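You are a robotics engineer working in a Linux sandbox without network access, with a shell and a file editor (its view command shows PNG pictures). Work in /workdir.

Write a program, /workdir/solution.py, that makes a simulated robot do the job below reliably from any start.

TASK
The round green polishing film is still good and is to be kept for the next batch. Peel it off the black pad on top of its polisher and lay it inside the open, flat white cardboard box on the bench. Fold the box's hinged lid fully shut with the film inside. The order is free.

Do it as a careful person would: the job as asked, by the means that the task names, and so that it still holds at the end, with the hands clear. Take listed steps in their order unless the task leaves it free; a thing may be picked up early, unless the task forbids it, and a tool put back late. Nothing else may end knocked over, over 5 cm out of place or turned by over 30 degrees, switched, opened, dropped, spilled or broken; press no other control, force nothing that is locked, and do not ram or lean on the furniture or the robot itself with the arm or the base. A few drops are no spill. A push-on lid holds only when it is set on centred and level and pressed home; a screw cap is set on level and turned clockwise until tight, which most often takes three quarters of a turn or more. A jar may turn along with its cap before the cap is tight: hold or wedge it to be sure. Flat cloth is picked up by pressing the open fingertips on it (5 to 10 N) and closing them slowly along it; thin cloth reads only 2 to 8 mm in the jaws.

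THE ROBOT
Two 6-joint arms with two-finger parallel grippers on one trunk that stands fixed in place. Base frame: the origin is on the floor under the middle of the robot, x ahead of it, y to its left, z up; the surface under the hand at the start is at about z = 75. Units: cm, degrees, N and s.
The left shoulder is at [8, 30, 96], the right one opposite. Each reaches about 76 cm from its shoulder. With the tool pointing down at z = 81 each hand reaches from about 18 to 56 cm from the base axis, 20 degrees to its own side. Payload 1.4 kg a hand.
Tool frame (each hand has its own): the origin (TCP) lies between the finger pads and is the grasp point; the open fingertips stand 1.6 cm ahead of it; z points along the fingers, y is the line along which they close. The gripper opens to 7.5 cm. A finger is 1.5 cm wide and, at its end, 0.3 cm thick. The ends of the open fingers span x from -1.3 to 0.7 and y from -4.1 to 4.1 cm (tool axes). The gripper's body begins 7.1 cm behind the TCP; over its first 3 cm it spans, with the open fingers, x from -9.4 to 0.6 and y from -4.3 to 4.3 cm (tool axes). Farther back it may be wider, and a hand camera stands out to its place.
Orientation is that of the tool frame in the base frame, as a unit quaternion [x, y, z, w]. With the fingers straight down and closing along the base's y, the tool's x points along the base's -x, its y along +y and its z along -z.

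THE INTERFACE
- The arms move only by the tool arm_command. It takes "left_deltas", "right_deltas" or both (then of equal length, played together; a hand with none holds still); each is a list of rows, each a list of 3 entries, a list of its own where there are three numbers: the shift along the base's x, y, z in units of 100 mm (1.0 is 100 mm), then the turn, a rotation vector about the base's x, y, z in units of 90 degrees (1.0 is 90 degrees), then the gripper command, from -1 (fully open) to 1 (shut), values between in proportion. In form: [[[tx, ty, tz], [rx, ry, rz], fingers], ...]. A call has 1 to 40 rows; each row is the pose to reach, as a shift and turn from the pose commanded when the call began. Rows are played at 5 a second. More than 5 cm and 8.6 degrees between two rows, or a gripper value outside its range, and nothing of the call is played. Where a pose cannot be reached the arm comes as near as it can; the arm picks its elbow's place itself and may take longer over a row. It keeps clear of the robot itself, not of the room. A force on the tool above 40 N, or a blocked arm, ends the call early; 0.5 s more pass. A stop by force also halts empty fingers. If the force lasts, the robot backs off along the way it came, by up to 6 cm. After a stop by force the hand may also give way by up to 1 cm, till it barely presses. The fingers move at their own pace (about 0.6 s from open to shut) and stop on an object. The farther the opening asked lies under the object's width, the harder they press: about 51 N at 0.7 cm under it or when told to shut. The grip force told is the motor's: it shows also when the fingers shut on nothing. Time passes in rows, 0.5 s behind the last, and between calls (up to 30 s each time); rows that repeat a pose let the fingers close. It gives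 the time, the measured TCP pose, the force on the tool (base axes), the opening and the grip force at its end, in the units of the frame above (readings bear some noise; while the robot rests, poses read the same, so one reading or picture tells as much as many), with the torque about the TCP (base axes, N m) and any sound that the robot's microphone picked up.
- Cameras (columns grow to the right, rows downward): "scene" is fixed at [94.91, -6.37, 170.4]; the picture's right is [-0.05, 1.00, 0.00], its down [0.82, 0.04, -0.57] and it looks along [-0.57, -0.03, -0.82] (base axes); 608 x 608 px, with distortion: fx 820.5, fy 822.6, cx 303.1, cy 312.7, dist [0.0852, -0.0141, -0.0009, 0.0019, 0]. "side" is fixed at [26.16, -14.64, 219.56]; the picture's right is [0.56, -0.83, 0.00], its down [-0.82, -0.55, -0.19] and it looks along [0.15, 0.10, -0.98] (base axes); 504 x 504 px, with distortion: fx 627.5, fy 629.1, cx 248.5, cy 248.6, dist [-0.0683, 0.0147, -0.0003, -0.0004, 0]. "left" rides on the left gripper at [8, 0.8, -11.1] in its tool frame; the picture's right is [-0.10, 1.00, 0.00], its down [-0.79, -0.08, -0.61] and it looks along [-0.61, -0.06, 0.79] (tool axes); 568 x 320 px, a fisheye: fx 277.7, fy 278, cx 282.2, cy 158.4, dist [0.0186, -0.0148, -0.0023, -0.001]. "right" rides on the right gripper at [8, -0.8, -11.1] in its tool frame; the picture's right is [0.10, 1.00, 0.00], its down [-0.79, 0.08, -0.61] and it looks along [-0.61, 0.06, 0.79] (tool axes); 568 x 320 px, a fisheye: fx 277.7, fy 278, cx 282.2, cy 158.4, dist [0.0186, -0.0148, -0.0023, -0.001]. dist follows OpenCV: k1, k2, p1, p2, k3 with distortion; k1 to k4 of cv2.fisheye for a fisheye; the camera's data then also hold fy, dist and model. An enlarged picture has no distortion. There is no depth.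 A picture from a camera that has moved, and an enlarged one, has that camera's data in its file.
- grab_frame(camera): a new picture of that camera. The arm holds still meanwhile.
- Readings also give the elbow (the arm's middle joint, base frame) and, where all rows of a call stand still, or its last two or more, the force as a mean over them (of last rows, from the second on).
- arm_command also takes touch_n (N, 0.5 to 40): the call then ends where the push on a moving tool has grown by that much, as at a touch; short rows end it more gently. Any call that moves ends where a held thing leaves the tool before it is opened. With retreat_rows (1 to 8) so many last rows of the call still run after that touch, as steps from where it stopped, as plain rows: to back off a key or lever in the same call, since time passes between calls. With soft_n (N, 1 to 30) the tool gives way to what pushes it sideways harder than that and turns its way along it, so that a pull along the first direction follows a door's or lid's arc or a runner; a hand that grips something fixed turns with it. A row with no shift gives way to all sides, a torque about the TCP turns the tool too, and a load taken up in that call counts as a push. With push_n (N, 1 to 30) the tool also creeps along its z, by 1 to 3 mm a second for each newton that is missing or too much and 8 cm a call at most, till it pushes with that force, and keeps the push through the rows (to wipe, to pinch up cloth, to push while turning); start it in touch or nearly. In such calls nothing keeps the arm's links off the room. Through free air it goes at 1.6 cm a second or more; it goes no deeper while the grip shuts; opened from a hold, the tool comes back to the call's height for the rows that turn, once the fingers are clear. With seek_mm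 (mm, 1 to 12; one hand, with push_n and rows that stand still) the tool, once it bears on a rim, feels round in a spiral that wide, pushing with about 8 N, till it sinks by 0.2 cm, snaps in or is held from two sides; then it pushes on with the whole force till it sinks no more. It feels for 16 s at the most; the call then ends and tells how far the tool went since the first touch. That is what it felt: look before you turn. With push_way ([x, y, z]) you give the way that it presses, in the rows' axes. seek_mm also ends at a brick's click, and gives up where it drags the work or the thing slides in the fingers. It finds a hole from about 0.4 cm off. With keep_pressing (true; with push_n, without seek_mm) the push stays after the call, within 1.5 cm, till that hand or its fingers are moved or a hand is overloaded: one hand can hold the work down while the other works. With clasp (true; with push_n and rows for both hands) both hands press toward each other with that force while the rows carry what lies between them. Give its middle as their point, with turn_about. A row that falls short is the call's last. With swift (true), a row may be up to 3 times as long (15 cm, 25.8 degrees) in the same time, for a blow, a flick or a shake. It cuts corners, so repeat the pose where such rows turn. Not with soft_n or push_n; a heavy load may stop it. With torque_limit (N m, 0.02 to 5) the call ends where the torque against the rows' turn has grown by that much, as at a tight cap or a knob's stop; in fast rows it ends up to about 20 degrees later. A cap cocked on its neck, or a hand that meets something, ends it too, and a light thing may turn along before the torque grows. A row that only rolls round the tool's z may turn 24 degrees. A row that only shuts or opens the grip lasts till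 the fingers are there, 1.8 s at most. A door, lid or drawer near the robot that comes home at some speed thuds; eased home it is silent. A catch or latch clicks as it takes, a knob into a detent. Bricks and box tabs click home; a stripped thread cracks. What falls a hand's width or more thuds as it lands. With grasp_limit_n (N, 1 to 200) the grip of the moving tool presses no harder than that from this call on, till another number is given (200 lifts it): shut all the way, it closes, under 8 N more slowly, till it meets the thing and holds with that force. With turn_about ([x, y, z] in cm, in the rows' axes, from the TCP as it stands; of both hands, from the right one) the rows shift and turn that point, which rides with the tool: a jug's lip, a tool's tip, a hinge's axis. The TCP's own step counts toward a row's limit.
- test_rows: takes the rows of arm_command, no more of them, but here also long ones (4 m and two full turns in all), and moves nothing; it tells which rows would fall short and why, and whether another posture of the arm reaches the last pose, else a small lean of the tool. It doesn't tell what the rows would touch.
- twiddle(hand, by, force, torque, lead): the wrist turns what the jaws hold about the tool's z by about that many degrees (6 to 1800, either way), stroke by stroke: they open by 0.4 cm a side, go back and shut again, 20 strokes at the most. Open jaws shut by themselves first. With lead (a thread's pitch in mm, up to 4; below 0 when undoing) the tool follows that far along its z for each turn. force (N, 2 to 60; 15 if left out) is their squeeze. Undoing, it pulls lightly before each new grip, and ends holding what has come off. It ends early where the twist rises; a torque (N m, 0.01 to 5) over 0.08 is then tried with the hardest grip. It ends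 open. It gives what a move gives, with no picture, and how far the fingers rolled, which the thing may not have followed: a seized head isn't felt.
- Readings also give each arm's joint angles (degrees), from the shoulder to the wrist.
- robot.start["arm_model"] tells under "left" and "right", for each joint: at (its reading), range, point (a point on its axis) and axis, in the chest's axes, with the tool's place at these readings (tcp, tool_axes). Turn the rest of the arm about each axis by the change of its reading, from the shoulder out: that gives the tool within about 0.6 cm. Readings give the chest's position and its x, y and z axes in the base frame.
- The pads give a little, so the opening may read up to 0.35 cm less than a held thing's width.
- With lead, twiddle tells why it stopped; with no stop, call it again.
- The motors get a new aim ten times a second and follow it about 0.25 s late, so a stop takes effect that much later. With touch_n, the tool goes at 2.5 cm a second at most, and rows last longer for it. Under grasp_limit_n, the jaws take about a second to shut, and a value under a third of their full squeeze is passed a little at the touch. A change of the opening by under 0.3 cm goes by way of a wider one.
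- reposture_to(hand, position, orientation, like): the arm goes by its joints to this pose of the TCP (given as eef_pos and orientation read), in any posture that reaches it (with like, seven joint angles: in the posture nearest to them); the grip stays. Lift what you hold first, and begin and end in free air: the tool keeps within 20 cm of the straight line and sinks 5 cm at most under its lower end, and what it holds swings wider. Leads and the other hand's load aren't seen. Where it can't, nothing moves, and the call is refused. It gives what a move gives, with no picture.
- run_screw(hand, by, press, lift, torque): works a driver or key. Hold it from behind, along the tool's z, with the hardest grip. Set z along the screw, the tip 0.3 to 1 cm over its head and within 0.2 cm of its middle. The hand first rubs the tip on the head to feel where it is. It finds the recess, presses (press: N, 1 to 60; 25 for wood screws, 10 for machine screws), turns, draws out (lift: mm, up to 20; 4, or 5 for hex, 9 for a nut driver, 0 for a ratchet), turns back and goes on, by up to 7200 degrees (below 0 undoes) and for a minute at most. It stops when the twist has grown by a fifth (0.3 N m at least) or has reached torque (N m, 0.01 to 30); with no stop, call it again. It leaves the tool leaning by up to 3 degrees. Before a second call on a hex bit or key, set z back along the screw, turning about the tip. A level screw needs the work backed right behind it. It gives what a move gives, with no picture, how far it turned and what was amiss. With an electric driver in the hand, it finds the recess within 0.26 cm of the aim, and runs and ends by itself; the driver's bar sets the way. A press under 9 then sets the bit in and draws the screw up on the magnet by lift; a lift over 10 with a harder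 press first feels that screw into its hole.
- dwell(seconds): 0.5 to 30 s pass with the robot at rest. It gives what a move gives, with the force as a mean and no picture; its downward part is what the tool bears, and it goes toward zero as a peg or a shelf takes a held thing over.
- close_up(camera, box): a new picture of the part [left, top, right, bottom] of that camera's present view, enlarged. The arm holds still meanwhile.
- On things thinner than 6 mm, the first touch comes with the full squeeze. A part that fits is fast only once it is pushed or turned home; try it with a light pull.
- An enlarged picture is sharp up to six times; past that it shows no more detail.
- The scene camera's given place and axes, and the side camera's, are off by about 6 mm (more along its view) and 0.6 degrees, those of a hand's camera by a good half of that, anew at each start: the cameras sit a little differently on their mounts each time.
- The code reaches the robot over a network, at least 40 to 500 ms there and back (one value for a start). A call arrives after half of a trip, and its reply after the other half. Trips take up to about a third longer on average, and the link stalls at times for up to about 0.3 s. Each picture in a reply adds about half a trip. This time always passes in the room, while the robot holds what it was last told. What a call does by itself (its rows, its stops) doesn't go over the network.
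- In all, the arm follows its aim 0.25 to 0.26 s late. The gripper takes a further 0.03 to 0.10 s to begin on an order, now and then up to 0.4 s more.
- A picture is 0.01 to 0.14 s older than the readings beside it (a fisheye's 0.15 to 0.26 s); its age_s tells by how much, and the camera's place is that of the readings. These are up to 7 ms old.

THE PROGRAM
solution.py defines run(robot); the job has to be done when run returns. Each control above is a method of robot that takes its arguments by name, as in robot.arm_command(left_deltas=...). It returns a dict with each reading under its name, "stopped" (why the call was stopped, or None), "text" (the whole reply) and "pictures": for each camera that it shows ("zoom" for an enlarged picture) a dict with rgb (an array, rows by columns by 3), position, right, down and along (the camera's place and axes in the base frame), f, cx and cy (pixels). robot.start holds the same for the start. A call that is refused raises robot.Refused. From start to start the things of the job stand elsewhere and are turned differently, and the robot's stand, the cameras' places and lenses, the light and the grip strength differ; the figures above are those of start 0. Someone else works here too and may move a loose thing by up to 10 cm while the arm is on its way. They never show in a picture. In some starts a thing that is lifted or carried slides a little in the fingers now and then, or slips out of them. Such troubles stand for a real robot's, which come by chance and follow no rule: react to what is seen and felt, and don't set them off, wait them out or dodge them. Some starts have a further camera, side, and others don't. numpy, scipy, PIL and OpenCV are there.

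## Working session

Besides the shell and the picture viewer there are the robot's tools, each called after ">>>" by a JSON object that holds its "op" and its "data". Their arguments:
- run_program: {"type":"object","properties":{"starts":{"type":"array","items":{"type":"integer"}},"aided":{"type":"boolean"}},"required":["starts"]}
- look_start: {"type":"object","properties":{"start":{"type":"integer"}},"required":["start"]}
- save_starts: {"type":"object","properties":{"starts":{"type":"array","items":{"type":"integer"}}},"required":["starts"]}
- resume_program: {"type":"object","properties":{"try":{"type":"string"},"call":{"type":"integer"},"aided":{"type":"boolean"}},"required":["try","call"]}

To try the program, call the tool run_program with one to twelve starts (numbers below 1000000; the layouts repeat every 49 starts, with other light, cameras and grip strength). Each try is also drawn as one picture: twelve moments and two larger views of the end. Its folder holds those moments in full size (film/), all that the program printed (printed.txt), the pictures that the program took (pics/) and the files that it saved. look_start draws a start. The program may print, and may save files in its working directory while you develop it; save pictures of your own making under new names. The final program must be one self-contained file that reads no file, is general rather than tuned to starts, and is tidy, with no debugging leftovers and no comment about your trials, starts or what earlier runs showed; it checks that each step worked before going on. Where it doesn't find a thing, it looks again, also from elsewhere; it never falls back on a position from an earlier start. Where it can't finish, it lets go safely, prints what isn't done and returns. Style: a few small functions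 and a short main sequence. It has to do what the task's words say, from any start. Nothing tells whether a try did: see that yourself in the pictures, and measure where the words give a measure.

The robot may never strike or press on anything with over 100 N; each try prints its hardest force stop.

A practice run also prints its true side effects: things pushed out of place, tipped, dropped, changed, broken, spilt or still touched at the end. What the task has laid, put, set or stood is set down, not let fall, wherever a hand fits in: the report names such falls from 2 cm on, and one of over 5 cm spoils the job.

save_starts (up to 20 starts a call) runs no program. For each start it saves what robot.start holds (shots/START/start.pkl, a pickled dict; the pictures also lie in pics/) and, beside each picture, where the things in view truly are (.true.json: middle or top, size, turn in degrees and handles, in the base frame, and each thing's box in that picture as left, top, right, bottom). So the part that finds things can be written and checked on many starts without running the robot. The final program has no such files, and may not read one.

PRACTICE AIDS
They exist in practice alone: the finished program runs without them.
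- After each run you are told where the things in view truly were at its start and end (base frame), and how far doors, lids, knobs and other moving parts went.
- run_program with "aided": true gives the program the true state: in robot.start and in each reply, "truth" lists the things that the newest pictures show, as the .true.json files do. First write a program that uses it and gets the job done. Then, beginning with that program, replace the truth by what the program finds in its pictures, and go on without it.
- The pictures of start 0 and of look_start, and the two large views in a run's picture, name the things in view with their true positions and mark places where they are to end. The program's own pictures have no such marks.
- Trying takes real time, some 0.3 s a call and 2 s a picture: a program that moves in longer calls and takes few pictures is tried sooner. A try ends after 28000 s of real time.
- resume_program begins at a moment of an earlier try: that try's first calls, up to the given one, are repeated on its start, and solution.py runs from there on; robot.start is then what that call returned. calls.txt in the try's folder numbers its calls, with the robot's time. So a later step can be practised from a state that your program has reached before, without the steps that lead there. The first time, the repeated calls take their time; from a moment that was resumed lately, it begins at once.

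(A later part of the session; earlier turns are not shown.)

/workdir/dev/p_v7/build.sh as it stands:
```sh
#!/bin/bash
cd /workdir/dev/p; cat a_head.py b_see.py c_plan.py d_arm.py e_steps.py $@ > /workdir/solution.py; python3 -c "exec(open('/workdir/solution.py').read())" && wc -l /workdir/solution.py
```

>>> {"op": "run_program", "data": {"starts": [5365,5414,5346,5351,5400,5357,5360,5409]}}

```text
start 5365: the program ran to its end; ended at 320 s after 128 calls; force stops 0; side effects: none; picture: runs/076_start5365/film.png
truly, at the start (base frame, cm): polishing film middle [76.9, 17.6, 101.9]; lapping film box middle [53.5, -1.3, 75.7], turned -167.0 degrees; film box lid middle [55.9, -12.1, 82.3], turned to 125.0 degrees (shut 0.0, open 125.0); bottle cap middle [52.8, 19.8, 90.2], turned -25.0 degrees; masking tape roll middle [47.4, 29.5, 76.0], turned -15.0 degrees; water bottle middle [52.8, 19.8, 82.8], turned -25.0 degrees; rubber polishing pad middle [60.2, 38.5, 81.5], turned -48.0 degrees; rubber polishing pad middle [60.5, 38.1, 81.5], turned -48.0 degrees; rubber polishing pad middle [60.9, 37.7, 81.5], turned -48.0 degrees; rubber polishing pad middle [61.3, 37.3, 81.5], turned -48.0 degrees; rubber polishing pad middle [61.7, 36.9, 81.5], turned -48.0 degrees; start key middle [34.8, 36.4, 87.0], slid to -0.0 (shut 0.0, open 0.1); mains switch middle [35.4, 33.1, 78.5], turned to 12.0 degrees (shut -12.0, open 12.0); clear plastic tub middle [63.6, 34.6, 78.7], turned -48.0 degrees; clear key middle [33.2, 38.0, 87.0], slid to -0.0 (shut 0.0, open 0.1); clear plastic bag middle [67.5, 30.6, 82.4]
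truly, at the end (base frame, cm): polishing film middle [53.7, -1.3, 75.5]; lapping film box middle [53.4, -1.3, 75.7], turned -167.0 degrees; film box lid middle [53.4, -1.2, 76.5], turned to -0.0 degrees (shut 0.0, open 125.0); front right clamp lever middle [40.5, 36.9, 104.3], turned to 112.0 degrees (shut 0.0, open 115.0); jog key middle [31.6, 39.6, 87.0], slid to -0.0 (shut 0.0, open 0.1); clear key middle [33.2, 38.0, 87.0], slid to -0.0 (shut 0.0, open 0.1); down key middle [30.1, 41.2, 87.0], slid to -0.0 (shut 0.0, open 0.1); start key middle [34.8, 36.4, 87.0], slid to -0.0 (shut 0.0, open 0.1); up key middle [28.5, 42.8, 87.0], slid to -0.0 (shut 0.0, open 0.1); mode key middle [26.9, 44.4, 87.0], slid to -0.0 (shut 0.0, open 0.1); polishing film middle [41.9, 51.7, 101.9]; rubber polishing pad middle [41.9, 51.7, 101.6], turned -45.0 degrees; platen middle [41.9, 51.7, 100.8], turned to 0.0 degrees (shut 0.0, open 360.0); mains switch middle [35.4, 33.1, 78.5], turned to 12.0 degrees (shut -12.0, open 12.0); short-tailed cable coil middle [17.7, 28.0, 76.1], turned -45.0 degrees; first fibre polisher middle [39.9, 49.2, 91.2], turned -45.0 degrees
truly, parts that move: film box lid turns from 0 (shut) to 125 (open) degrees: 125 at the start, -0 to 125 on the way, -0 at the end; start key slides from 0 (shut) to 1 (open) mm: -0 at the start, -0 to -0 on the way, -0 at the end; mains switch turns from -12 (shut) to 12 (open) degrees: 12 at the start, 12 to 12 on the way, 12 at the end; clear key slides from 0 (shut) to 1 (open) mm: -0 at the start, -0 to -0 on the way, -0 at the end; front right clamp lever turns from 0 (shut) to 115 (open) degrees: 112 at the start, 0 to 112 on the way, 112 at the end; jog key slides from 0 (shut) to 1 (open) mm: -0 at the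 start, -0 to -0 on the way, -0 at the end; down key slides from 0 (shut) to 1 (open) mm: -0 at the start, -0 to -0 on the way, -0 at the end; up key slides from 0 (shut) to 1 (open) mm: -0 at the start, -0 to -0 on the way, -0 at the end
Done: the film lies in the box and the lid is shut.

start 5414: the program ran to its end; ended at 310 s after 127 calls; force stops 0; side effects: none; picture: runs/076_start5414/film.png
truly, at the start (base frame, cm): polishing film middle [76.9, 17.6, 101.9]; lapping film box middle [53.5, -1.3, 75.7], turned -167.0 degrees; film box lid middle [55.9, -12.1, 82.3], turned to 125.0 degrees (shut 0.0, open 125.0); bottle cap middle [52.8, 19.8, 90.2], turned -25.0 degrees; water bottle middle [52.8, 19.8, 82.8], turned -25.0 degrees; masking tape roll middle [47.4, 29.5, 76.0], turned -15.0 degrees; rubber polishing pad middle [60.2, 38.5, 81.5], turned -48.0 degrees; rubber polishing pad middle [60.5, 38.1, 81.5], turned -48.0 degrees; rubber polishing pad middle [60.9, 37.7, 81.5], turned -48.0 degrees; rubber polishing pad middle [61.3, 37.3, 81.5], turned -48.0 degrees; rubber polishing pad middle [61.7, 36.9, 81.5], turned -48.0 degrees; start key middle [34.8, 36.4, 87.0], slid to -0.0 (shut 0.0, open 0.1); mains switch middle [35.4, 33.1, 78.5], turned to 12.0 degrees (shut -12.0, open 12.0); clear plastic tub middle [63.6, 34.6, 78.7], turned -48.0 degrees; clear key middle [33.2, 38.0, 87.0], slid to -0.0 (shut 0.0, open 0.1); clear plastic bag middle [67.5, 30.6, 82.4]
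truly, at the end (base frame, cm): polishing film middle [53.9, -1.4, 75.4]; lapping film box middle [53.5, -1.2, 75.7], turned -167.0 degrees; film box lid middle [53.4, -1.1, 76.5], turned to -0.0 degrees (shut 0.0, open 125.0); front right clamp lever middle [40.5, 36.9, 104.3], turned to 112.0 degrees (shut 0.0, open 115.0); front left clamp lever middle [28.3, 49.6, 104.3], turned to 115.0 degrees (shut 0.0, open 115.0); jog key middle [31.6, 39.6, 87.0], slid to -0.0 (shut 0.0, open 0.1); clear key middle [33.2, 38.0, 87.0], slid to -0.0 (shut 0.0, open 0.1); down key middle [30.1, 41.2, 87.0], slid to -0.0 (shut 0.0, open 0.1); start key middle [34.8, 36.4, 87.0], slid to -0.0 (shut 0.0, open 0.1); polishing film middle [41.9, 51.7, 101.9]; rubber polishing pad middle [41.9, 51.7, 101.6], turned -45.0 degrees; platen middle [41.9, 51.7, 100.8], turned to 0.0 degrees (shut 0.0, open 360.0); mains switch middle [35.4, 33.1, 78.5], turned to 12.0 degrees (shut -12.0, open 12.0); short-tailed cable coil middle [17.7, 28.0, 76.1], turned -45.0 degrees; first fibre polisher middle [39.9, 49.2, 91.2], turned -45.0 degrees; cable tail middle [22.4, 44.1, 77.2]
truly, parts that move: film box lid turns from 0 (shut) to 125 (open) degrees: 125 at the start, -0 to 125 on the way, -0 at the end; start key slides from 0 (shut) to 1 (open) mm: -0 at the start, -0 to -0 on the way, -0 at the end; mains switch turns from -12 (shut) to 12 (open) degrees: 12 at the start, 12 to 12 on the way, 12 at the end; clear key slides from 0 (shut) to 1 (open) mm: -0 at the start, -0 to -0 on the way, -0 at the end; front right clamp lever turns from 0 (shut) to 115 (open) degrees: 112 at the start, 0 to 112 on the way, 112 at the end; jog key slides from 0 (shut) to 1 (open) mm: -0 at the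 start, -0 to -0 on the way, -0 at the end; down key slides from 0 (shut) to 1 (open) mm: -0 at the start, -0 to -0 on the way, -0 at the end; mode key slides from 0 (shut) to 1 (open) mm: -0 at the start, -0 to -0 on the way, -0 at the end
Done: the film lies in the box and the lid is shut.

start 5346: the program ran to its end; ended at 278 s after 120 calls; force stops 0; side effects: none; picture: runs/076_start5346/film.png
truly, at the start (base frame, cm): polishing film middle [71.8, 3.1, 101.9]; lapping film box middle [42.7, -2.3, 75.7], turned 178.0 degrees; film box lid middle [42.3, -13.4, 82.3], turned to 125.0 degrees (shut 0.0, open 125.0); waste water tub middle [51.0, -28.5, 80.0], turned -90.0 degrees; bottle cap middle [56.3, 21.7, 90.2], turned -70.0 degrees; water bottle middle [56.3, 21.7, 82.8], turned -70.0 degrees; mains switch middle [53.4, 43.4, 78.5], turned to 12.0 degrees (shut -12.0, open 12.0); start key middle [55.4, 46.2, 87.0], slid to -0.0 (shut 0.0, open 0.1); masking tape roll middle [59.4, 32.3, 76.0], turned -60.0 degrees; clear key middle [55.4, 48.4, 87.0], slid to -0.0 (shut 0.0, open 0.1); short-tailed cable coil middle [37.4, 52.3, 76.1], turned -90.0 degrees; jog key middle [55.4, 50.6, 87.0], slid to -0.0 (shut 0.0, open 0.1); mode key middle [56.1, 8.7, 87.0], slid to -0.0 (shut 0.0, open 0.1); down key middle [55.4, 52.9, 87.0], slid to -0.0 (shut 0.0, open 0.1); front right clamp lever middle [59.7, 42.4, 104.3], turned to 112.0 degrees (shut 0.0, open 115.0); bottle cap middle [66.0, -40.5, 90.2], turned -70.0 degrees
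truly, at the end (base frame, cm): polishing film middle [42.9, -2.5, 75.4]; lapping film box middle [42.6, -2.3, 75.7], turned 178.0 degrees; film box lid middle [42.6, -2.2, 76.5], turned to -0.0 degrees (shut 0.0, open 125.0); front right clamp lever middle [61.9, -7.9, 104.3], turned to 0.0 degrees (shut 0.0, open 115.0); start key middle [55.9, -2.5, 87.0], slid to -0.0 (shut 0.0, open 0.1); clear key middle [55.9, -0.3, 87.0], slid to -0.0 (shut 0.0, open 0.1); jog key middle [56.0, 2.0, 87.0], slid to -0.0 (shut 0.0, open 0.1); down key middle [56.0, 4.2, 87.0], slid to -0.0 (shut 0.0, open 0.1); up key middle [56.0, 6.5, 87.0], slid to -0.0 (shut 0.0, open 0.1); mains switch middle [53.9, -5.2, 78.5], turned to 12.0 degrees (shut -12.0, open 12.0); mode key middle [56.1, 8.7, 87.0], slid to -0.0 (shut 0.0, open 0.1); front left clamp lever middle [61.4, 13.6, 104.3], turned to 0.0 degrees (shut 0.0, open 115.0); rubber polishing pad middle [71.8, 3.1, 101.6], turned -90.0 degrees; platen middle [71.8, 3.1, 100.8], turned to -0.0 degrees (shut 0.0, open 360.0); second fibre polisher middle [68.6, 2.8, 91.2], turned -91.0 degrees; waste water tub middle [51.0, -28.5, 80.0], turned -90.0 degrees
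truly, parts that move: film box lid turns from 0 (shut) to 125 (open) degrees: 125 at the start, -0 to 125 on the way, -0 at the end; mains switch turns from -12 (shut) to 12 (open) degrees: 12 at the start, 12 to 12 on the way, 12 at the end; start key slides from 0 (shut) to 1 (open) mm: -0 at the start, -0 to -0 on the way, -0 at the end; clear key slides from 0 (shut) to 1 (open) mm: -0 at the start, -0 to -0 on the way, -0 at the end; jog key slides from 0 (shut) to 1 (open) mm: -0 at the start, -0 to -0 on the way, -0 at the end; mode key slides from 0 (shut) to 1 (open) mm: -0 at the start, -0 to -0 on the way, -0 at the end; down key slides from 0 (shut) to 1 (open) mm: -0 at the start, -0 to -0 on the way, -0 at the end; front right clamp lever turns from 0 (shut) to 115 (open) degrees: 112 at the start, 0 to 112 on the way, 0 at the end
Done: the film lies in the box and the lid is shut.

start 5351: the program ran to its end; ended at 255 s after 106 calls; force stops 0; side effects: none; picture: runs/076_start5351/film.png
truly, at the start (base frame, cm): polishing film middle [62.8, 31.7, 101.9]; lapping film box middle [43.6, 10.4, 75.7], turned -163.0 degrees; film box lid middle [46.8, -0.2, 82.3], turned to 125.0 degrees (shut 0.0, open 125.0); mode key middle [47.6, 24.6, 87.0], slid to -0.0 (shut 0.0, open 0.1); up key middle [49.2, 23.0, 87.0], slid to -0.0 (shut 0.0, open 0.1); bottle cap middle [38.6, 33.9, 90.2], turned -25.0 degrees; down key middle [50.8, 21.4, 87.0], slid to -0.0 (shut 0.0, open 0.1); jog key middle [52.3, 19.8, 87.0], slid to -0.0 (shut 0.0, open 0.1); water bottle middle [38.6, 33.9, 82.8], turned -25.0 degrees; clear key middle [53.9, 18.2, 87.0], slid to -0.0 (shut 0.0, open 0.1); start key middle [55.5, 16.6, 87.0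], slid to -0.0 (shut 0.0, open 0.1); front left clamp lever middle [48.0, 31.8, 104.3], turned to 0.0 degrees (shut 0.0, open 115.0); mains switch middle [56.0, 13.2, 78.5], turned to 12.0 degrees (shut -12.0, open 12.0); second fibre polisher middle [60.7, 29.3, 91.2], turned -46.0 degrees; masking tape roll middle [33.2, 43.6, 76.0], turned -15.0 degrees; clear plastic bag middle [53.3, 44.8, 82.4]
truly, at the end (base frame, cm): polishing film middle [44.0, 10.1, 75.5]; lapping film box middle [43.6, 10.4, 75.7], turned -163.0 degrees; film box lid middle [43.6, 10.5, 76.5], turned to -0.0 degrees (shut 0.0, open 125.0); front right clamp lever middle [26.4, 51.0, 104.3], turned to 112.0 degrees (shut 0.0, open 115.0); bottle cap middle [38.6, 33.9, 90.2], turned -25.0 degrees; front left clamp lever middle [48.0, 31.8, 104.3], turned to 0.0 degrees (shut 0.0, open 115.0); start key middle [20.7, 50.6, 87.0], slid to -0.0 (shut 0.0, open 0.1); water bottle middle [38.6, 33.9, 82.8], turned -25.0 degrees; start key middle [55.5, 16.6, 87.0], slid to -0.0 (shut 0.0, open 0.1); mode key middle [47.6, 24.6, 87.0], slid to -0.0 (shut 0.0, open 0.1); front right clamp lever middle [63.5, 17.0, 104.3], turned to 0.0 degrees (shut 0.0, open 115.0); clear key middle [53.9, 18.2, 87.0], slid to -0.0 (shut 0.0, open 0.1); jog key middle [52.3, 19.8, 87.0], slid to -0.0 (shut 0.0, open 0.1); mains switch middle [21.2, 47.2, 78.5], turned to 12.0 degrees (shut -12.0, open 12.0); up key middle [49.2, 23.0, 87.0], slid to -0.0 (shut 0.0, open 0.1); down key middle [50.8, 21.4, 87.0], slid to -0.0 (shut 0.0, open 0.1)
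truly, parts that move: film box lid turns from 0 (shut) to 125 (open) degrees: 125 at the start, -0 to 125 on the way, -0 at the end; mode key slides from 0 (shut) to 1 (open) mm: -0 at the start, -0 to -0 on the way, -0 at the end; up key slides from 0 (shut) to 1 (open) mm: -0 at the start, -0 to -0 on the way, -0 at the end; down key slides from 0 (shut) to 1 (open) mm: -0 at the start, -0 to -0 on the way, -0 at the end; jog key slides from 0 (shut) to 1 (open) mm: -0 at the start, -0 to -0 on the way, -0 at the end; clear key slides from 0 (shut) to 1 (open) mm: -0 at the start, -0 to -0 on the way, -0 at the end; start key slides from 0 (shut) to 1 (open) mm: -0 at the start, -0 to -0 on the way, -0 at the end; front left clamp lever turns from 0 (shut) to 115 (open) degrees: 0 at the start, 0 to 0 on the way, 0 at the end
Done: the film lies in the box and the lid is shut.

start 5400: the program ran to its end; ended at 263 s after 107 calls; force stops 0; side effects: none; picture: runs/076_start5400/film.png
truly, at the start (base frame, cm): polishing film middle [62.8, 31.7, 101.9]; lapping film box middle [43.6, 10.4, 75.7], turned -163.0 degrees; film box lid middle [46.8, -0.2, 82.3], turned to 125.0 degrees (shut 0.0, open 125.0); mode key middle [47.6, 24.6, 87.0], slid to -0.0 (shut 0.0, open 0.1); up key middle [49.2, 23.0, 87.0], slid to -0.0 (shut 0.0, open 0.1); bottle cap middle [38.6, 33.9, 90.2], turned -25.0 degrees; down key middle [50.8, 21.4, 87.0], slid to -0.0 (shut 0.0, open 0.1); water bottle middle [38.6, 33.9, 82.8], turned -25.0 degrees; jog key middle [52.3, 19.8, 87.0], slid to -0.0 (shut 0.0, open 0.1); clear key middle [53.9, 18.2, 87.0], slid to -0.0 (shut 0.0, open 0.1); start key middle [55.5, 16.6, 87.0], slid to -0.0 (shut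 0.0, open 0.1); front left clamp lever middle [48.0, 31.8, 104.3], turned to 0.0 degrees (shut 0.0, open 115.0); mains switch middle [56.0, 13.2, 78.5], turned to 12.0 degrees (shut -12.0, open 12.0); second fibre polisher middle [60.7, 29.3, 91.2], turned -46.0 degrees; masking tape roll middle [33.2, 43.6, 76.0], turned -15.0 degrees; clear plastic bag middle [53.3, 44.8, 82.4]
truly, at the end (base frame, cm): polishing film middle [44.0, 10.2, 75.6]; lapping film box middle [43.6, 10.4, 75.7], turned -163.0 degrees; film box lid middle [43.6, 10.5, 76.5], turned to -0.0 degrees (shut 0.0, open 125.0); bottle cap middle [38.6, 33.9, 90.2], turned -25.0 degrees; front right clamp lever middle [26.4, 51.0, 104.3], turned to 112.0 degrees (shut 0.0, open 115.0); front left clamp lever middle [48.0, 31.8, 104.3], turned to 0.0 degrees (shut 0.0, open 115.0); start key middle [20.7, 50.6, 87.0], slid to -0.0 (shut 0.0, open 0.1); water bottle middle [38.6, 33.9, 82.8], turned -25.0 degrees; mode key middle [47.6, 24.6, 87.0], slid to -0.0 (shut 0.0, open 0.1); start key middle [55.5, 16.6, 87.0], slid to -0.0 (shut 0.0, open 0.1); front right clamp lever middle [63.5, 17.0, 104.3], turned to 0.0 degrees (shut 0.0, open 115.0); clear key middle [53.9, 18.2, 87.0], slid to -0.0 (shut 0.0, open 0.1); jog key middle [52.3, 19.8, 87.0], slid to -0.0 (shut 0.0, open 0.1); up key middle [49.2, 23.0, 87.0], slid to -0.0 (shut 0.0, open 0.1); mains switch middle [21.2, 47.2, 78.5], turned to 12.0 degrees (shut -12.0, open 12.0); down key middle [15.9, 55.3, 87.0], slid to -0.0 (shut 0.0, open 0.1)
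truly, parts that move: film box lid turns from 0 (shut) to 125 (open) degrees: 125 at the start, -0 to 125 on the way, -0 at the end; mode key slides from 0 (shut) to 1 (open) mm: -0 at the start, -0 to -0 on the way, -0 at the end; up key slides from 0 (shut) to 1 (open) mm: -0 at the start, -0 to -0 on the way, -0 at the end; down key slides from 0 (shut) to 1 (open) mm: -0 at the start, -0 to -0 on the way, -0 at the end; jog key slides from 0 (shut) to 1 (open) mm: -0 at the start, -0 to -0 on the way, -0 at the end; clear key slides from 0 (shut) to 1 (open) mm: -0 at the start, -0 to -0 on the way, -0 at the end; start key slides from 0 (shut) to 1 (open) mm: -0 at the start, -0 to -0 on the way, -0 at the end; front left clamp lever turns from 0 (shut) to 115 (open) degrees: 0 at the start, 0 to 0 on the way, 0 at the end
Done: the film lies in the box and the lid is shut.

start 5357: the program ran to its end; ended at 227 s after 108 calls; force stops 0; side effects: none; picture: runs/076_start5357/film.png
truly, at the start (base frame, cm): polishing film middle [76.9, 24.6, 101.9]; lapping film box middle [54.0, 3.7, 75.7], turned 141.0 degrees; film box lid middle [47.0, -4.9, 82.3], turned to 125.0 degrees (shut 0.0, open 125.0); bottle cap middle [52.8, 26.9, 90.2], turned -25.0 degrees; start key middle [34.8, 43.5, 87.0], slid to -0.0 (shut 0.0, open 0.1); mains switch middle [35.4, 40.2, 78.5], turned to 12.0 degrees (shut -12.0, open 12.0); water bottle middle [52.8, 26.9, 82.8], turned -25.0 degrees; masking tape roll middle [47.4, 36.6, 76.0], turned -15.0 degrees; clear key middle [33.2, 45.1, 87.0], slid to -0.0 (shut 0.0, open 0.1); jog key middle [31.6, 46.7, 87.0], slid to -0.0 (shut 0.0, open 0.1); down key middle [30.1, 48.3, 87.0], slid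 to -0.0 (shut 0.0, open 0.1); front right clamp lever middle [40.5, 43.9, 104.3], turned to 112.0 degrees (shut 0.0, open 115.0); mode key middle [61.8, 17.5, 87.0], slid to -0.0 (shut 0.0, open 0.1); short-tailed cable coil middle [17.7, 35.1, 76.1], turned -45.0 degrees; rubber polishing pad middle [60.2, 45.6, 81.5], turned -48.0 degrees; rubber polishing pad middle [60.5, 45.2, 81.5], turned -48.0 degrees
truly, at the end (base frame, cm): polishing film middle [54.4, 3.4, 75.4]; lapping film box middle [54.2, 3.7, 75.7], turned 140.0 degrees; film box lid middle [54.2, 3.8, 76.5], turned to -0.0 degrees (shut 0.0, open 125.0); front left clamp lever middle [62.1, 24.8, 104.3], turned to 0.0 degrees (shut 0.0, open 115.0); bottle cap middle [52.8, 26.9, 90.2], turned -25.0 degrees; mode key middle [61.8, 17.5, 87.0], slid to -0.0 (shut 0.0, open 0.1); up key middle [63.3, 15.9, 87.0], slid to -0.0 (shut 0.0, open 0.1); down key middle [64.9, 14.3, 87.0], slid to -0.0 (shut 0.0, open 0.1); jog key middle [66.5, 12.7, 87.0], slid to -0.0 (shut 0.0, open 0.1); water bottle middle [52.8, 26.9, 82.8], turned -25.0 degrees; clear key middle [68.0, 11.1, 87.0], slid to -0.0 (shut 0.0, open 0.1); start key middle [69.6, 9.5, 87.0], slid to -0.0 (shut 0.0, open 0.1); rubber polishing pad middle [76.8, 24.7, 101.6], turned -45.0 degrees; front right clamp lever middle [77.6, 9.9, 104.3], turned to 0.0 degrees (shut 0.0, open 115.0); platen middle [76.9, 24.6, 100.8], turned to -0.0 degrees (shut 0.0, open 360.0); front right clamp lever middle [40.5, 43.9, 104.3], turned to 112.0 degrees (shut 0.0, open 115.0)
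truly, parts that move: film box lid turns from 0 (shut) to 125 (open) degrees: 125 at the start, -0 to 125 on the way, -0 at the end; start key slides from 0 (shut) to 1 (open) mm: -0 at the start, -0 to -0 on the way, -0 at the end; mains switch turns from -12 (shut) to 12 (open) degrees: 12 at the start, 12 to 12 on the way, 12 at the end; clear key slides from 0 (shut) to 1 (open) mm: -0 at the start, -0 to -0 on the way, -0 at the end; jog key slides from 0 (shut) to 1 (open) mm: -0 at the start, -0 to -0 on the way, -0 at the end; down key slides from 0 (shut) to 1 (open) mm: -0 at the start, -0 to -0 on the way, -0 at the end; front right clamp lever turns from 0 (shut) to 115 (open) degrees: 112 at the start, 0 to 112 on the way, 0 at the end; mode key slides from 0 (shut) to 1 (open) mm: -0 at the start, -0 to -0 on the way, -0 at the end
Done: the film lies in the box and the lid is shut.

start 5360: the program ran to its end; ended at 284 s after 113 calls; force stops 0; side effects: none; picture: runs/076_start5360/film.png
truly, at the start (base frame, cm): polishing film middle [74.1, -27.4, 101.9]; lapping film box middle [58.7, -1.4, 75.7], turned 33.0 degrees; film box lid middle [52.6, 7.8, 82.3], turned to 125.0 degrees (shut 0.0, open 125.0); waste water tub middle [37.1, -35.0, 80.0], turned -135.0 degrees; mains switch middle [55.6, -20.6, 78.5], turned to 12.0 degrees (shut -12.0, open 12.0); start key middle [59.0, -20.1, 87.0], slid to -0.0 (shut 0.0, open 0.1); clear key middle [60.6, -18.5, 87.0], slid to -0.0 (shut 0.0, open 0.1); bottle cap middle [39.2, -54.1, 90.2], turned -115.0 degrees; water bottle middle [39.2, -54.1, 82.8], turned -115.0 degrees; front right clamp lever middle [59.4, -28.1, 104.3], turned to 0.0 degrees (shut 0.0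, open 115.0); lint-free wipe middle [53.8, -47.1, 75.1]; jog key middle [62.2, -17.0, 87.0], slid to -0.0 (shut 0.0, open 0.1); down key middle [63.8, -15.4, 87.0], slid to -0.0 (shut 0.0, open 0.1); up key middle [65.4, -13.8, 87.0], slid to -0.0 (shut 0.0, open 0.1); mode key middle [67.0, -12.3, 87.0], slid to -0.0 (shut 0.0, open 0.1); second fibre polisher middle [71.7, -25.3, 91.2], turned -136.0 degrees
truly, at the end (base frame, cm): polishing film middle [59.0, -1.3, 75.4]; lapping film box middle [58.7, -1.4, 75.7], turned 33.0 degrees; film box lid middle [58.7, -1.5, 76.5], turned to -0.0 degrees (shut 0.0, open 125.0); waste water tub middle [37.1, -35.0, 80.0], turned -135.0 degrees; bottle cap middle [39.2, -54.1, 90.2], turned -115.0 degrees; bottle cap middle [76.4, -3.3, 90.2], turned -115.0 degrees; front right clamp lever middle [59.4, -28.1, 104.3], turned to 0.0 degrees (shut 0.0, open 115.0); water bottle middle [39.2, -54.1, 82.8], turned -115.0 degrees; mode key middle [67.0, -12.3, 87.0], slid to -0.0 (shut 0.0, open 0.1); up key middle [65.4, -13.8, 87.0], slid to -0.0 (shut 0.0, open 0.1); front left clamp lever middle [74.3, -12.6, 104.3], turned to 0.0 degrees (shut 0.0, open 115.0); down key middle [63.8, -15.4, 87.0], slid to -0.0 (shut 0.0, open 0.1); jog key middle [62.2, -17.0, 87.0], slid to -0.0 (shut 0.0, open 0.1); clear key middle [60.6, -18.5, 87.0], slid to -0.0 (shut 0.0, open 0.1); water bottle middle [76.4, -3.3, 82.8], turned -115.0 degrees; start key middle [59.0, -20.1, 87.0], slid to -0.0 (shut 0.0, open 0.1)
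truly, parts that move: film box lid turns from 0 (shut) to 125 (open) degrees: 125 at the start, -0 to 125 on the way, -0 at the end; mains switch turns from -12 (shut) to 12 (open) degrees: 12 at the start, 12 to 12 on the way, 12 at the end; start key slides from 0 (shut) to 1 (open) mm: -0 at the start, -0 to -0 on the way, -0 at the end; clear key slides from 0 (shut) to 1 (open) mm: -0 at the start, -0 to -0 on the way, -0 at the end; front right clamp lever turns from 0 (shut) to 115 (open) degrees: 0 at the start, 0 to 0 on the way, 0 at the end; jog key slides from 0 (shut) to 1 (open) mm: -0 at the start, -0 to -0 on the way, -0 at the end; down key slides from 0 (shut) to 1 (open) mm: -0 at the start, -0 to -0 on the way, -0 at the end; up key slides from 0 (shut) to 1 (open) mm: -0 at the start, -0 to -0 on the way, -0 at the end
Done: the film lies in the box and the lid is shut.

start 5409: the program ran to its end; ended at 271 s after 125 calls; force stops 0; side effects: none; picture: runs/076_start5409/film.png
truly, at the start (base frame, cm): polishing film middle [74.1, -27.4, 101.9]; lapping film box middle [58.7, -1.4, 75.7], turned 33.0 degrees; film box lid middle [52.6, 7.8, 82.3], turned to 125.0 degrees (shut 0.0, open 125.0); waste water tub middle [37.1, -35.0, 80.0], turned -135.0 degrees; mains switch middle [55.6, -20.6, 78.5], turned to 12.0 degrees (shut -12.0, open 12.0); start key middle [59.0, -20.1, 87.0], slid to -0.0 (shut 0.0, open 0.1); clear key middle [60.6, -18.5, 87.0], slid to -0.0 (shut 0.0, open 0.1); bottle cap middle [39.2, -54.1, 90.2], turned -115.0 degrees; water bottle middle [39.2, -54.1, 82.8], turned -115.0 degrees; front right clamp lever middle [59.4, -28.1, 104.3], turned to 0.0 degrees (shut 0.0, open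 115.0); lint-free wipe middle [53.8, -47.1, 75.1]; jog key middle [62.2, -17.0, 87.0], slid to -0.0 (shut 0.0, open 0.1); down key middle [63.8, -15.4, 87.0], slid to -0.0 (shut 0.0, open 0.1); up key middle [65.4, -13.8, 87.0], slid to -0.0 (shut 0.0, open 0.1); mode key middle [67.0, -12.3, 87.0], slid to -0.0 (shut 0.0, open 0.1); second fibre polisher middle [71.7, -25.3, 91.2], turned -136.0 degrees
truly, at the end (base frame, cm): polishing film middle [59.0, -1.2, 75.4]; lapping film box middle [58.7, -1.4, 75.7], turned 33.0 degrees; film box lid middle [58.8, -1.5, 76.5], turned to -0.0 degrees (shut 0.0, open 125.0); waste water tub middle [37.1, -35.0, 80.0], turned -135.0 degrees; bottle cap middle [39.2, -54.1, 90.2], turned -115.0 degrees; bottle cap middle [76.4, -3.3, 90.2], turned -115.0 degrees; front right clamp lever middle [59.4, -28.1, 104.3], turned to 0.0 degrees (shut 0.0, open 115.0); water bottle middle [39.2, -54.1, 82.8], turned -115.0 degrees; mode key middle [67.0, -12.3, 87.0], slid to -0.0 (shut 0.0, open 0.1); up key middle [65.4, -13.8, 87.0], slid to -0.0 (shut 0.0, open 0.1); front left clamp lever middle [74.3, -12.6, 104.3], turned to 0.0 degrees (shut 0.0, open 115.0); down key middle [63.8, -15.4, 87.0], slid to -0.0 (shut 0.0, open 0.1); jog key middle [62.2, -17.0, 87.0], slid to -0.0 (shut 0.0, open 0.1); clear key middle [60.6, -18.5, 87.0], slid to -0.0 (shut 0.0, open 0.1); water bottle middle [76.4, -3.3, 82.8], turned -115.0 degrees; start key middle [59.0, -20.1, 87.0], slid to -0.0 (shut 0.0, open 0.1)
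truly, parts that move: film box lid turns from 0 (shut) to 125 (open) degrees: 125 at the start, -0 to 125 on the way, -0 at the end; mains switch turns from -12 (shut) to 12 (open) degrees: 12 at the start, 12 to 12 on the way, 12 at the end; start key slides from 0 (shut) to 1 (open) mm: -0 at the start, -0 to -0 on the way, -0 at the end; clear key slides from 0 (shut) to 1 (open) mm: -0 at the start, -0 to -0 on the way, -0 at the end; front right clamp lever turns from 0 (shut) to 115 (open) degrees: 0 at the start, 0 to 0 on the way, 0 at the end; jog key slides from 0 (shut) to 1 (open) mm: -0 at the start, -0 to -0 on the way, -0 at the end; down key slides from 0 (shut) to 1 (open) mm: -0 at the start, -0 to -0 on the way, -0 at the end; up key slides from 0 (shut) to 1 (open) mm: -0 at the start, -0 to -0 on the way, -0 at the end
Done: the film lies in the box and the lid is shut.
```

```bash
cd /workdir; python3 dev/strokes.py 076
```

```text
5346 L5 [1.2] 2.7 [1.2] 4.7 | looks -0.33/0.09(0.67) -0.12/-0.05(0.66) | off [0.22 0.29 0.  ] [0.16 0.25 0.  ] | draws 0 folds 1 cling 0.028
5351 L10 [1.2] 4.7 | looks -0.54/-0.62(0.71) -0.35/-0.53(0.61) | off [0.36 0.36 0.  ] [0.3  0.36 0.  ] | draws 0 folds 1 cling 0.000
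5357 L16 [1.1] 3.4 | looks 0.46/-0.18(0.61) 0.73/-0.21(0.58) | off [0.08 0.34 0.  ] [0.09 0.34 0.  ] | draws 0 folds 1 cling 0.000
5360 L19 [1.2] 3.8 | looks 0.09/0.04(0.64) 0.26/0.04(0.60) | off [-0.06 -0.28  0.  ] [-0.1  -0.29  0.  ] | draws 0 folds 1 cling 0.000
5365 L24 [1.2] 2.5 [1.2] 4.6 | looks 0.40/-0.49(0.70) 0.59/-0.47(0.67) | off [0.09 0.31 0.  ] [-0.03  0.32  0.  ] | draws 0 folds 1 cling 0.000
5400 L10 [1.3] 4.7 | looks -0.87/-0.47(0.64) -0.84/-0.51(0.64) | off [0.3  0.36 0.  ] [0.09 0.44 0.  ] | draws 0 folds 1 cling 0.000
5409 L19 [1.2] 3.6 | looks -0.20/-0.17(0.61) -0.05/-0.13(0.61) | off [ 0.06 -0.33  0.  ] [ 0.05 -0.31  0.  ] | draws 0 folds 1 cling 0.000
5414 L24 [1.2] 1.2 [1.1] 4.0 | looks 0.61/-0.43(0.67) 0.89/-0.34(0.64) | off [0.31 0.33 0.  ] [0.21 0.35 0.  ] | draws 0 folds 1 cling 0.000
```

```bash
cd /workdir/dev/p; ./build.sh; cp /workdir/solution.py ../solution_v8_clean.py; mkdir -p ../p_v8; cp a_head.py b_see.py c_plan.py d_arm.py e_steps.py ../p_v8/; cd /workdir; grep -nE "open\(|pickle|truth|imwrite|print\(|save|import " solution.py; echo; grep -nE "#" solution.py | grep -v -- "-----"; python3 -m pyflakes solution.py 2>&1 | head; awk 'length>110' solution.py | wc -l
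```

```text
939 /workdir/solution.py
7:from contextlib import suppress
8:from itertools import product
10:import cv2
11:import numpy as np
12:from scipy import ndimage
13:from scipy.optimize import least_squares
14:from scipy.spatial.transform import Rotation as Rot
934:        print('Done: the film lies in the box and the lid is shut.')
936:        print(f'Not done: {undone} ({trouble}).')

18:FILM_R, PAD_HIGH = 6.35, 26.9             # the film's radius; the polisher's height up to its pad
20:OVERHANG = 4.7                           # how far off the pad's middle the film is drawn
21:PLATE = np.array([-0.7, -0.3, -3.4])     # middle of the polisher's top plate from its pad
24:SLACK = 0.5                              # how far off its middle the box holds the film flat
25:HINGE = np.array([7.0, 0.0, 1.5])        # box frame: on the bench, x toward the hinge
27:TIP = np.array([0.0, 0.0, 1.6])          # fingertips in the tool frame
28:FINGER = np.array([[0.85, 2.27, -6.2], [0.84, 2.25, -5.45],      # a shut finger's outline
29:                   [0.79, 0.65, -1.45], [0.75, 0.2, 1.3]])       # as the hand's camera sees it
31:WRIST = np.array([4.42, 0.0, 16.6])      # TCP from the wrist's centre, tool axes
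34:MOST_ROOM = 3.5                          # more room round the hand is of no use
107:        self.filmy = self.green + 0.2 * self.grey        # glare turns the green film white
624:    if np.linalg.norm(to_middle) > 1.5:        # the film has been moved on its pad
731:    for deeper, lower in ((0, 0), (0.6, 0.4), (1.2, 0.8), (0.6, -0.5)):    # a bent film misleads the eye
911:        with suppress(GiveUp):                 # a lid that is partly shut hides the box
python3.13: No module named pyflakes
0
```

>>> {"op": "run_program", "data": {"starts": [6027,6028,6029,6030,6031,6032,6033,6034,6035,6036,6037,6038]}}

```text
start 6027: the program ran to its end; ended at 223 s after 102 calls; force stops 0; side effects: none; picture: runs/077_start6027/film.png
truly, at the start (base frame, cm): polishing film middle [71.8, -6.9, 101.9]; lapping film box middle [44.7, -15.1, 75.7], turned -11.0 degrees; film box lid middle [46.7, -4.2, 82.3], turned to 125.0 degrees (shut 0.0, open 125.0); start key middle [55.4, 36.2, 87.0], slid to -0.0 (shut 0.0, open 0.1); waste water tub middle [51.0, -38.5, 80.0], turned -90.0 degrees; mains switch middle [53.4, 33.4, 78.5], turned to 12.0 degrees (shut -12.0, open 12.0); clear key middle [55.4, 38.4, 87.0], slid to -0.0 (shut 0.0, open 0.1); short-tailed cable coil middle [37.4, 42.3, 76.1], turned -90.0 degrees; jog key middle [55.4, 40.6, 87.0], slid to -0.0 (shut 0.0, open 0.1); down key middle [55.4, 42.9, 87.0], slid to -0.0 (shut 0.0, open 0.1); mains switch middle [53.9, -15.2, 78.5], turned to 12.0 degrees (shut -12.0, open 12.0); mode key middle [55.4, 47.4, 87.0], slid to -0.0 (shut 0.0, open 0.1); start key middle [55.9, -12.5, 87.0], slid to -0.0 (shut 0.0, open 0.1); bottle cap middle [56.3, 11.7, 90.2], turned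 -70.0 degrees; masking tape roll middle [59.4, 22.3, 76.0], turned -60.0 degrees; front right clamp lever middle [59.7, 32.4, 104.3], turned to 112.0 degrees (shut 0.0, open 115.0)
truly, at the end (base frame, cm): polishing film middle [45.2, -15.6, 75.5]; lapping film box middle [44.9, -15.2, 75.7], turned -11.0 degrees; film box lid middle [44.9, -15.3, 76.5], turned to -0.0 degrees (shut 0.0, open 125.0); front left clamp lever middle [61.4, 3.6, 104.3], turned to 0.0 degrees (shut 0.0, open 115.0); bottle cap middle [56.3, 11.7, 90.2], turned -70.0 degrees; mode key middle [56.1, -1.3, 87.0], slid to -0.0 (shut 0.0, open 0.1); up key middle [56.0, -3.5, 87.0], slid to -0.0 (shut 0.0, open 0.1); down key middle [56.0, -5.8, 87.0], slid to -0.0 (shut 0.0, open 0.1); jog key middle [56.0, -8.0, 87.0], slid to -0.0 (shut 0.0, open 0.1); clear key middle [55.9, -10.3, 87.0], slid to -0.0 (shut 0.0, open 0.1); start key middle [55.9, -12.5, 87.0], slid to -0.0 (shut 0.0, open 0.1); front right clamp lever middle [61.9, -17.9, 104.3], turned to 0.0 degrees (shut 0.0, open 115.0); water bottle middle [56.3, 11.7, 82.8], turned -70.0 degrees; rubber polishing pad middle [71.8, -6.9, 101.6], turned -90.0 degrees; platen middle [71.8, -6.9, 100.8], turned to -0.0 degrees (shut 0.0, open 360.0); mains switch middle [53.9, -15.2, 78.5], turned to 12.0 degrees (shut -12.0, open 12.0)
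truly, parts that move: film box lid turns from 0 (shut) to 125 (open) degrees: 125 at the start, -0 to 125 on the way, -0 at the end; start key slides from 0 (shut) to 1 (open) mm: -0 at the start, -0 to -0 on the way, -0 at the end; mains switch turns from -12 (shut) to 12 (open) degrees: 12 at the start, 12 to 12 on the way, 12 at the end; clear key slides from 0 (shut) to 1 (open) mm: -0 at the start, -0 to -0 on the way, -0 at the end; jog key slides from 0 (shut) to 1 (open) mm: -0 at the start, -0 to -0 on the way, -0 at the end; down key slides from 0 (shut) to 1 (open) mm: -0 at the start, -0 to -0 on the way, -0 at the end; mains switch turns from -12 (shut) to 12 (open) degrees: 12 at the start, 12 to 12 on the way, 12 at the end; mode key slides from 0 (shut) to 1 (open) mm: -0 at the start, -0 to -0 on the way, -0 at the end
Done: the film lies in the box and the lid is shut.

start 6028: the program ran to its end; ended at 239 s after 103 calls; force stops 0; side effects: none; picture: runs/077_start6028/film.png
truly, at the start (base frame, cm): polishing film middle [66.8, 8.1, 101.9]; lapping film box middle [39.3, 0.6, 75.7], turned 174.0 degrees; film box lid middle [38.1, -10.4, 82.3], turned to 125.0 degrees (shut 0.0, open 125.0); bottle cap middle [51.3, 26.7, 90.2], turned -70.0 degrees; waste water tub middle [46.0, -23.5, 80.0], turned -90.0 degrees; water bottle middle [51.3, 26.7, 82.8], turned -70.0 degrees; mode key middle [51.1, 13.7, 87.0], slid to -0.0 (shut 0.0, open 0.1); masking tape roll middle [54.4, 37.3, 76.0], turned -60.0 degrees; up key middle [51.0, 11.5, 87.0], slid to -0.0 (shut 0.0, open 0.1); bottle cap middle [61.0, -35.5, 90.2], turned -70.0 degrees; mains switch middle [48.4, 48.4, 78.5], turned to 12.0 degrees (shut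 -12.0, open 12.0); water bottle middle [61.0, -35.5, 82.8], turned -70.0 degrees; down key middle [51.0, 9.2, 87.0], slid to -0.0 (shut 0.0, open 0.1); start key middle [50.4, 51.2, 87.0], slid to -0.0 (shut 0.0, open 0.1); jog key middle [51.0, 7.0, 87.0], slid to -0.0 (shut 0.0, open 0.1); front left clamp lever middle [56.4, 18.6, 104.3], turned to 0.0 degrees (shut 0.0, open 115.0)
truly, at the end (base frame, cm): polishing film middle [39.3, 0.5, 75.4]; lapping film box middle [39.3, 0.7, 75.7], turned 173.0 degrees; film box lid middle [39.4, 0.8, 76.5], turned to -0.0 degrees (shut 0.0, open 125.0); front right clamp lever middle [56.9, -2.9, 104.3], turned to 0.0 degrees (shut 0.0, open 115.0); start key middle [50.9, 2.5, 87.0], slid to -0.0 (shut 0.0, open 0.1); clear key middle [50.9, 4.7, 87.0], slid to -0.0 (shut 0.0, open 0.1); jog key middle [51.0, 7.0, 87.0], slid to -0.0 (shut 0.0, open 0.1); down key middle [51.0, 9.2, 87.0], slid to -0.0 (shut 0.0, open 0.1); up key middle [51.0, 11.5, 87.0], slid to -0.0 (shut 0.0, open 0.1); mains switch middle [48.9, -0.2, 78.5], turned to 12.0 degrees (shut -12.0, open 12.0); rubber polishing pad middle [66.8, 8.1, 101.6], turned -90.0 degrees; platen middle [66.8, 8.1, 100.8], turned to -0.0 degrees (shut 0.0, open 360.0); mode key middle [51.1, 13.7, 87.0], slid to -0.0 (shut 0.0, open 0.1); front left clamp lever middle [56.4, 18.6, 104.3], turned to 0.0 degrees (shut 0.0, open 115.0); second fibre polisher middle [63.6, 7.8, 91.2], turned -91.0 degrees; waste water tub middle [46.0, -23.5, 80.0], turned -90.0 degrees
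truly, parts that move: film box lid turns from 0 (shut) to 125 (open) degrees: 125 at the start, -0 to 125 on the way, -0 at the end; mode key slides from 0 (shut) to 1 (open) mm: -0 at the start, -0 to -0 on the way, -0 at the end; up key slides from 0 (shut) to 1 (open) mm: -0 at the start, -0 to -0 on the way, -0 at the end; mains switch turns from -12 (shut) to 12 (open) degrees: 12 at the start, 12 to 12 on the way, 12 at the end; down key slides from 0 (shut) to 1 (open) mm: -0 at the start, -0 to -0 on the way, -0 at the end; start key slides from 0 (shut) to 1 (open) mm: -0 at the start, -0 to -0 on the way, -0 at the end; jog key slides from 0 (shut) to 1 (open) mm: -0 at the start, -0 to -0 on the way, -0 at the end; front left clamp lever turns from 0 (shut) to 115 (open) degrees: 0 at the start, 0 to 0 on the way, 0 at the end
Done: the film lies in the box and the lid is shut.

start 6029: the program ran to its end; ended at 225 s after 99 calls; force stops 0; side effects: none; picture: runs/077_start6029/film.png
truly, at the start (base frame, cm): polishing film middle [71.8, -6.9, 101.9]; lapping film box middle [41.7, -11.3, 75.7], turned 95.0 degrees; film box lid middle [30.7, -12.3, 82.3], turned to 125.0 degrees (shut 0.0, open 125.0); waste water tub middle [51.0, -38.5, 80.0], turned -90.0 degrees; mains switch middle [53.4, 33.4, 78.5], turned to 12.0 degrees (shut -12.0, open 12.0); short-tailed cable coil middle [37.4, 42.3, 76.1], turned -90.0 degrees; mains switch middle [53.9, -15.2, 78.5], turned to 12.0 degrees (shut -12.0, open 12.0); mode key middle [55.4, 47.4, 87.0], slid to -0.0 (shut 0.0, open 0.1); start key middle [55.9, -12.5, 87.0], slid to -0.0 (shut 0.0, open 0.1); masking tape roll middle [59.4, 22.3, 76.0], turned -60.0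 degrees; bottle cap middle [56.3, 11.7, 90.2], turned -70.0 degrees; front right clamp lever middle [59.7, 32.4, 104.3], turned to 112.0 degrees (shut 0.0, open 115.0); clear key middle [55.9, -10.3, 87.0], slid to -0.0 (shut 0.0, open 0.1); water bottle middle [56.3, 11.7, 82.8], turned -70.0 degrees; cable tail middle [52.1, 50.4, 77.2]; jog key middle [56.0, -8.0, 87.0], slid to -0.0 (shut 0.0, open 0.1)
truly, at the end (base frame, cm): polishing film middle [42.4, -11.5, 75.4]; lapping film box middle [42.1, -11.2, 75.7], turned 95.0 degrees; film box lid middle [42.2, -11.2, 76.5], turned to -0.0 degrees (shut 0.0, open 125.0); front right clamp lever middle [61.9, -17.9, 104.3], turned to 0.0 degrees (shut 0.0, open 115.0); start key middle [55.9, -12.5, 87.0], slid to -0.0 (shut 0.0, open 0.1); clear key middle [55.9, -10.3, 87.0], slid to -0.0 (shut 0.0, open 0.1); jog key middle [56.0, -8.0, 87.0], slid to -0.0 (shut 0.0, open 0.1); down key middle [56.0, -5.8, 87.0], slid to -0.0 (shut 0.0, open 0.1); up key middle [56.0, -3.5, 87.0], slid to -0.0 (shut 0.0, open 0.1); mode key middle [56.1, -1.3, 87.0], slid to -0.0 (shut 0.0, open 0.1); mains switch middle [53.9, -15.2, 78.5], turned to 12.0 degrees (shut -12.0, open 12.0); front left clamp lever middle [61.4, 3.6, 104.3], turned to 0.0 degrees (shut 0.0, open 115.0); platen crank middle [71.1, -7.2, 100.0], turned to 0.0 degrees (shut 0.0, open 360.0); rubber polishing pad middle [71.8, -6.9, 101.6], turned -90.0 degrees; platen middle [71.8, -6.9, 100.8], turned to -0.0 degrees (shut 0.0, open 360.0); second fibre polisher middle [68.6, -7.2, 91.2], turned -91.0 degrees
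truly, parts that move: film box lid turns from 0 (shut) to 125 (open) degrees: 125 at the start, -0 to 125 on the way, -0 at the end; mains switch turns from -12 (shut) to 12 (open) degrees: 12 at the start, 12 to 12 on the way, 12 at the end; mains switch turns from -12 (shut) to 12 (open) degrees: 12 at the start, 12 to 12 on the way, 12 at the end; mode key slides from 0 (shut) to 1 (open) mm: -0 at the start, -0 to -0 on the way, -0 at the end; start key slides from 0 (shut) to 1 (open) mm: -0 at the start, -0 to -0 on the way, -0 at the end; front right clamp lever turns from 0 (shut) to 115 (open) degrees: 112 at the start, 0 to 112 on the way, 0 at the end; clear key slides from 0 (shut) to 1 (open) mm: -0 at the start, -0 to -0 on the way, -0 at the end; jog key slides from 0 (shut) to 1 (open) mm: -0 at the start, -0 to -0 on the way, -0 at the end
Done: the film lies in the box and the lid is shut.

start 6030: the program ran to its end; ended at 251 s after 113 calls; force stops 0; side effects: none; picture: runs/077_start6030/film.png
truly, at the start (base frame, cm): polishing film middle [71.8, -6.9, 101.9]; lapping film box middle [43.1, 1.2, 75.7], turned 11.0 degrees; film box lid middle [41.1, 12.1, 82.3], turned to 125.0 degrees (shut 0.0, open 125.0); start key middle [55.4, 36.2, 87.0], slid to -0.0 (shut 0.0, open 0.1); waste water tub middle [51.0, -38.5, 80.0], turned -90.0 degrees; mains switch middle [53.4, 33.4, 78.5], turned to 12.0 degrees (shut -12.0, open 12.0); short-tailed cable coil middle [37.4, 42.3, 76.1], turned -90.0 degrees; clear key middle [55.4, 38.4, 87.0], slid to -0.0 (shut 0.0, open 0.1); jog key middle [55.4, 40.6, 87.0], slid to -0.0 (shut 0.0, open 0.1); down key middle [55.4, 42.9, 87.0], slid to -0.0 (shut 0.0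, open 0.1); up key middle [55.4, 45.1, 87.0], slid to -0.0 (shut 0.0, open 0.1); mains switch middle [53.9, -15.2, 78.5], turned to 12.0 degrees (shut -12.0, open 12.0); mode key middle [55.4, 47.4, 87.0], slid to -0.0 (shut 0.0, open 0.1); start key middle [55.9, -12.5, 87.0], slid to -0.0 (shut 0.0, open 0.1); masking tape roll middle [59.4, 22.3, 76.0], turned -60.0 degrees; bottle cap middle [56.3, 11.7, 90.2], turned -70.0 degrees
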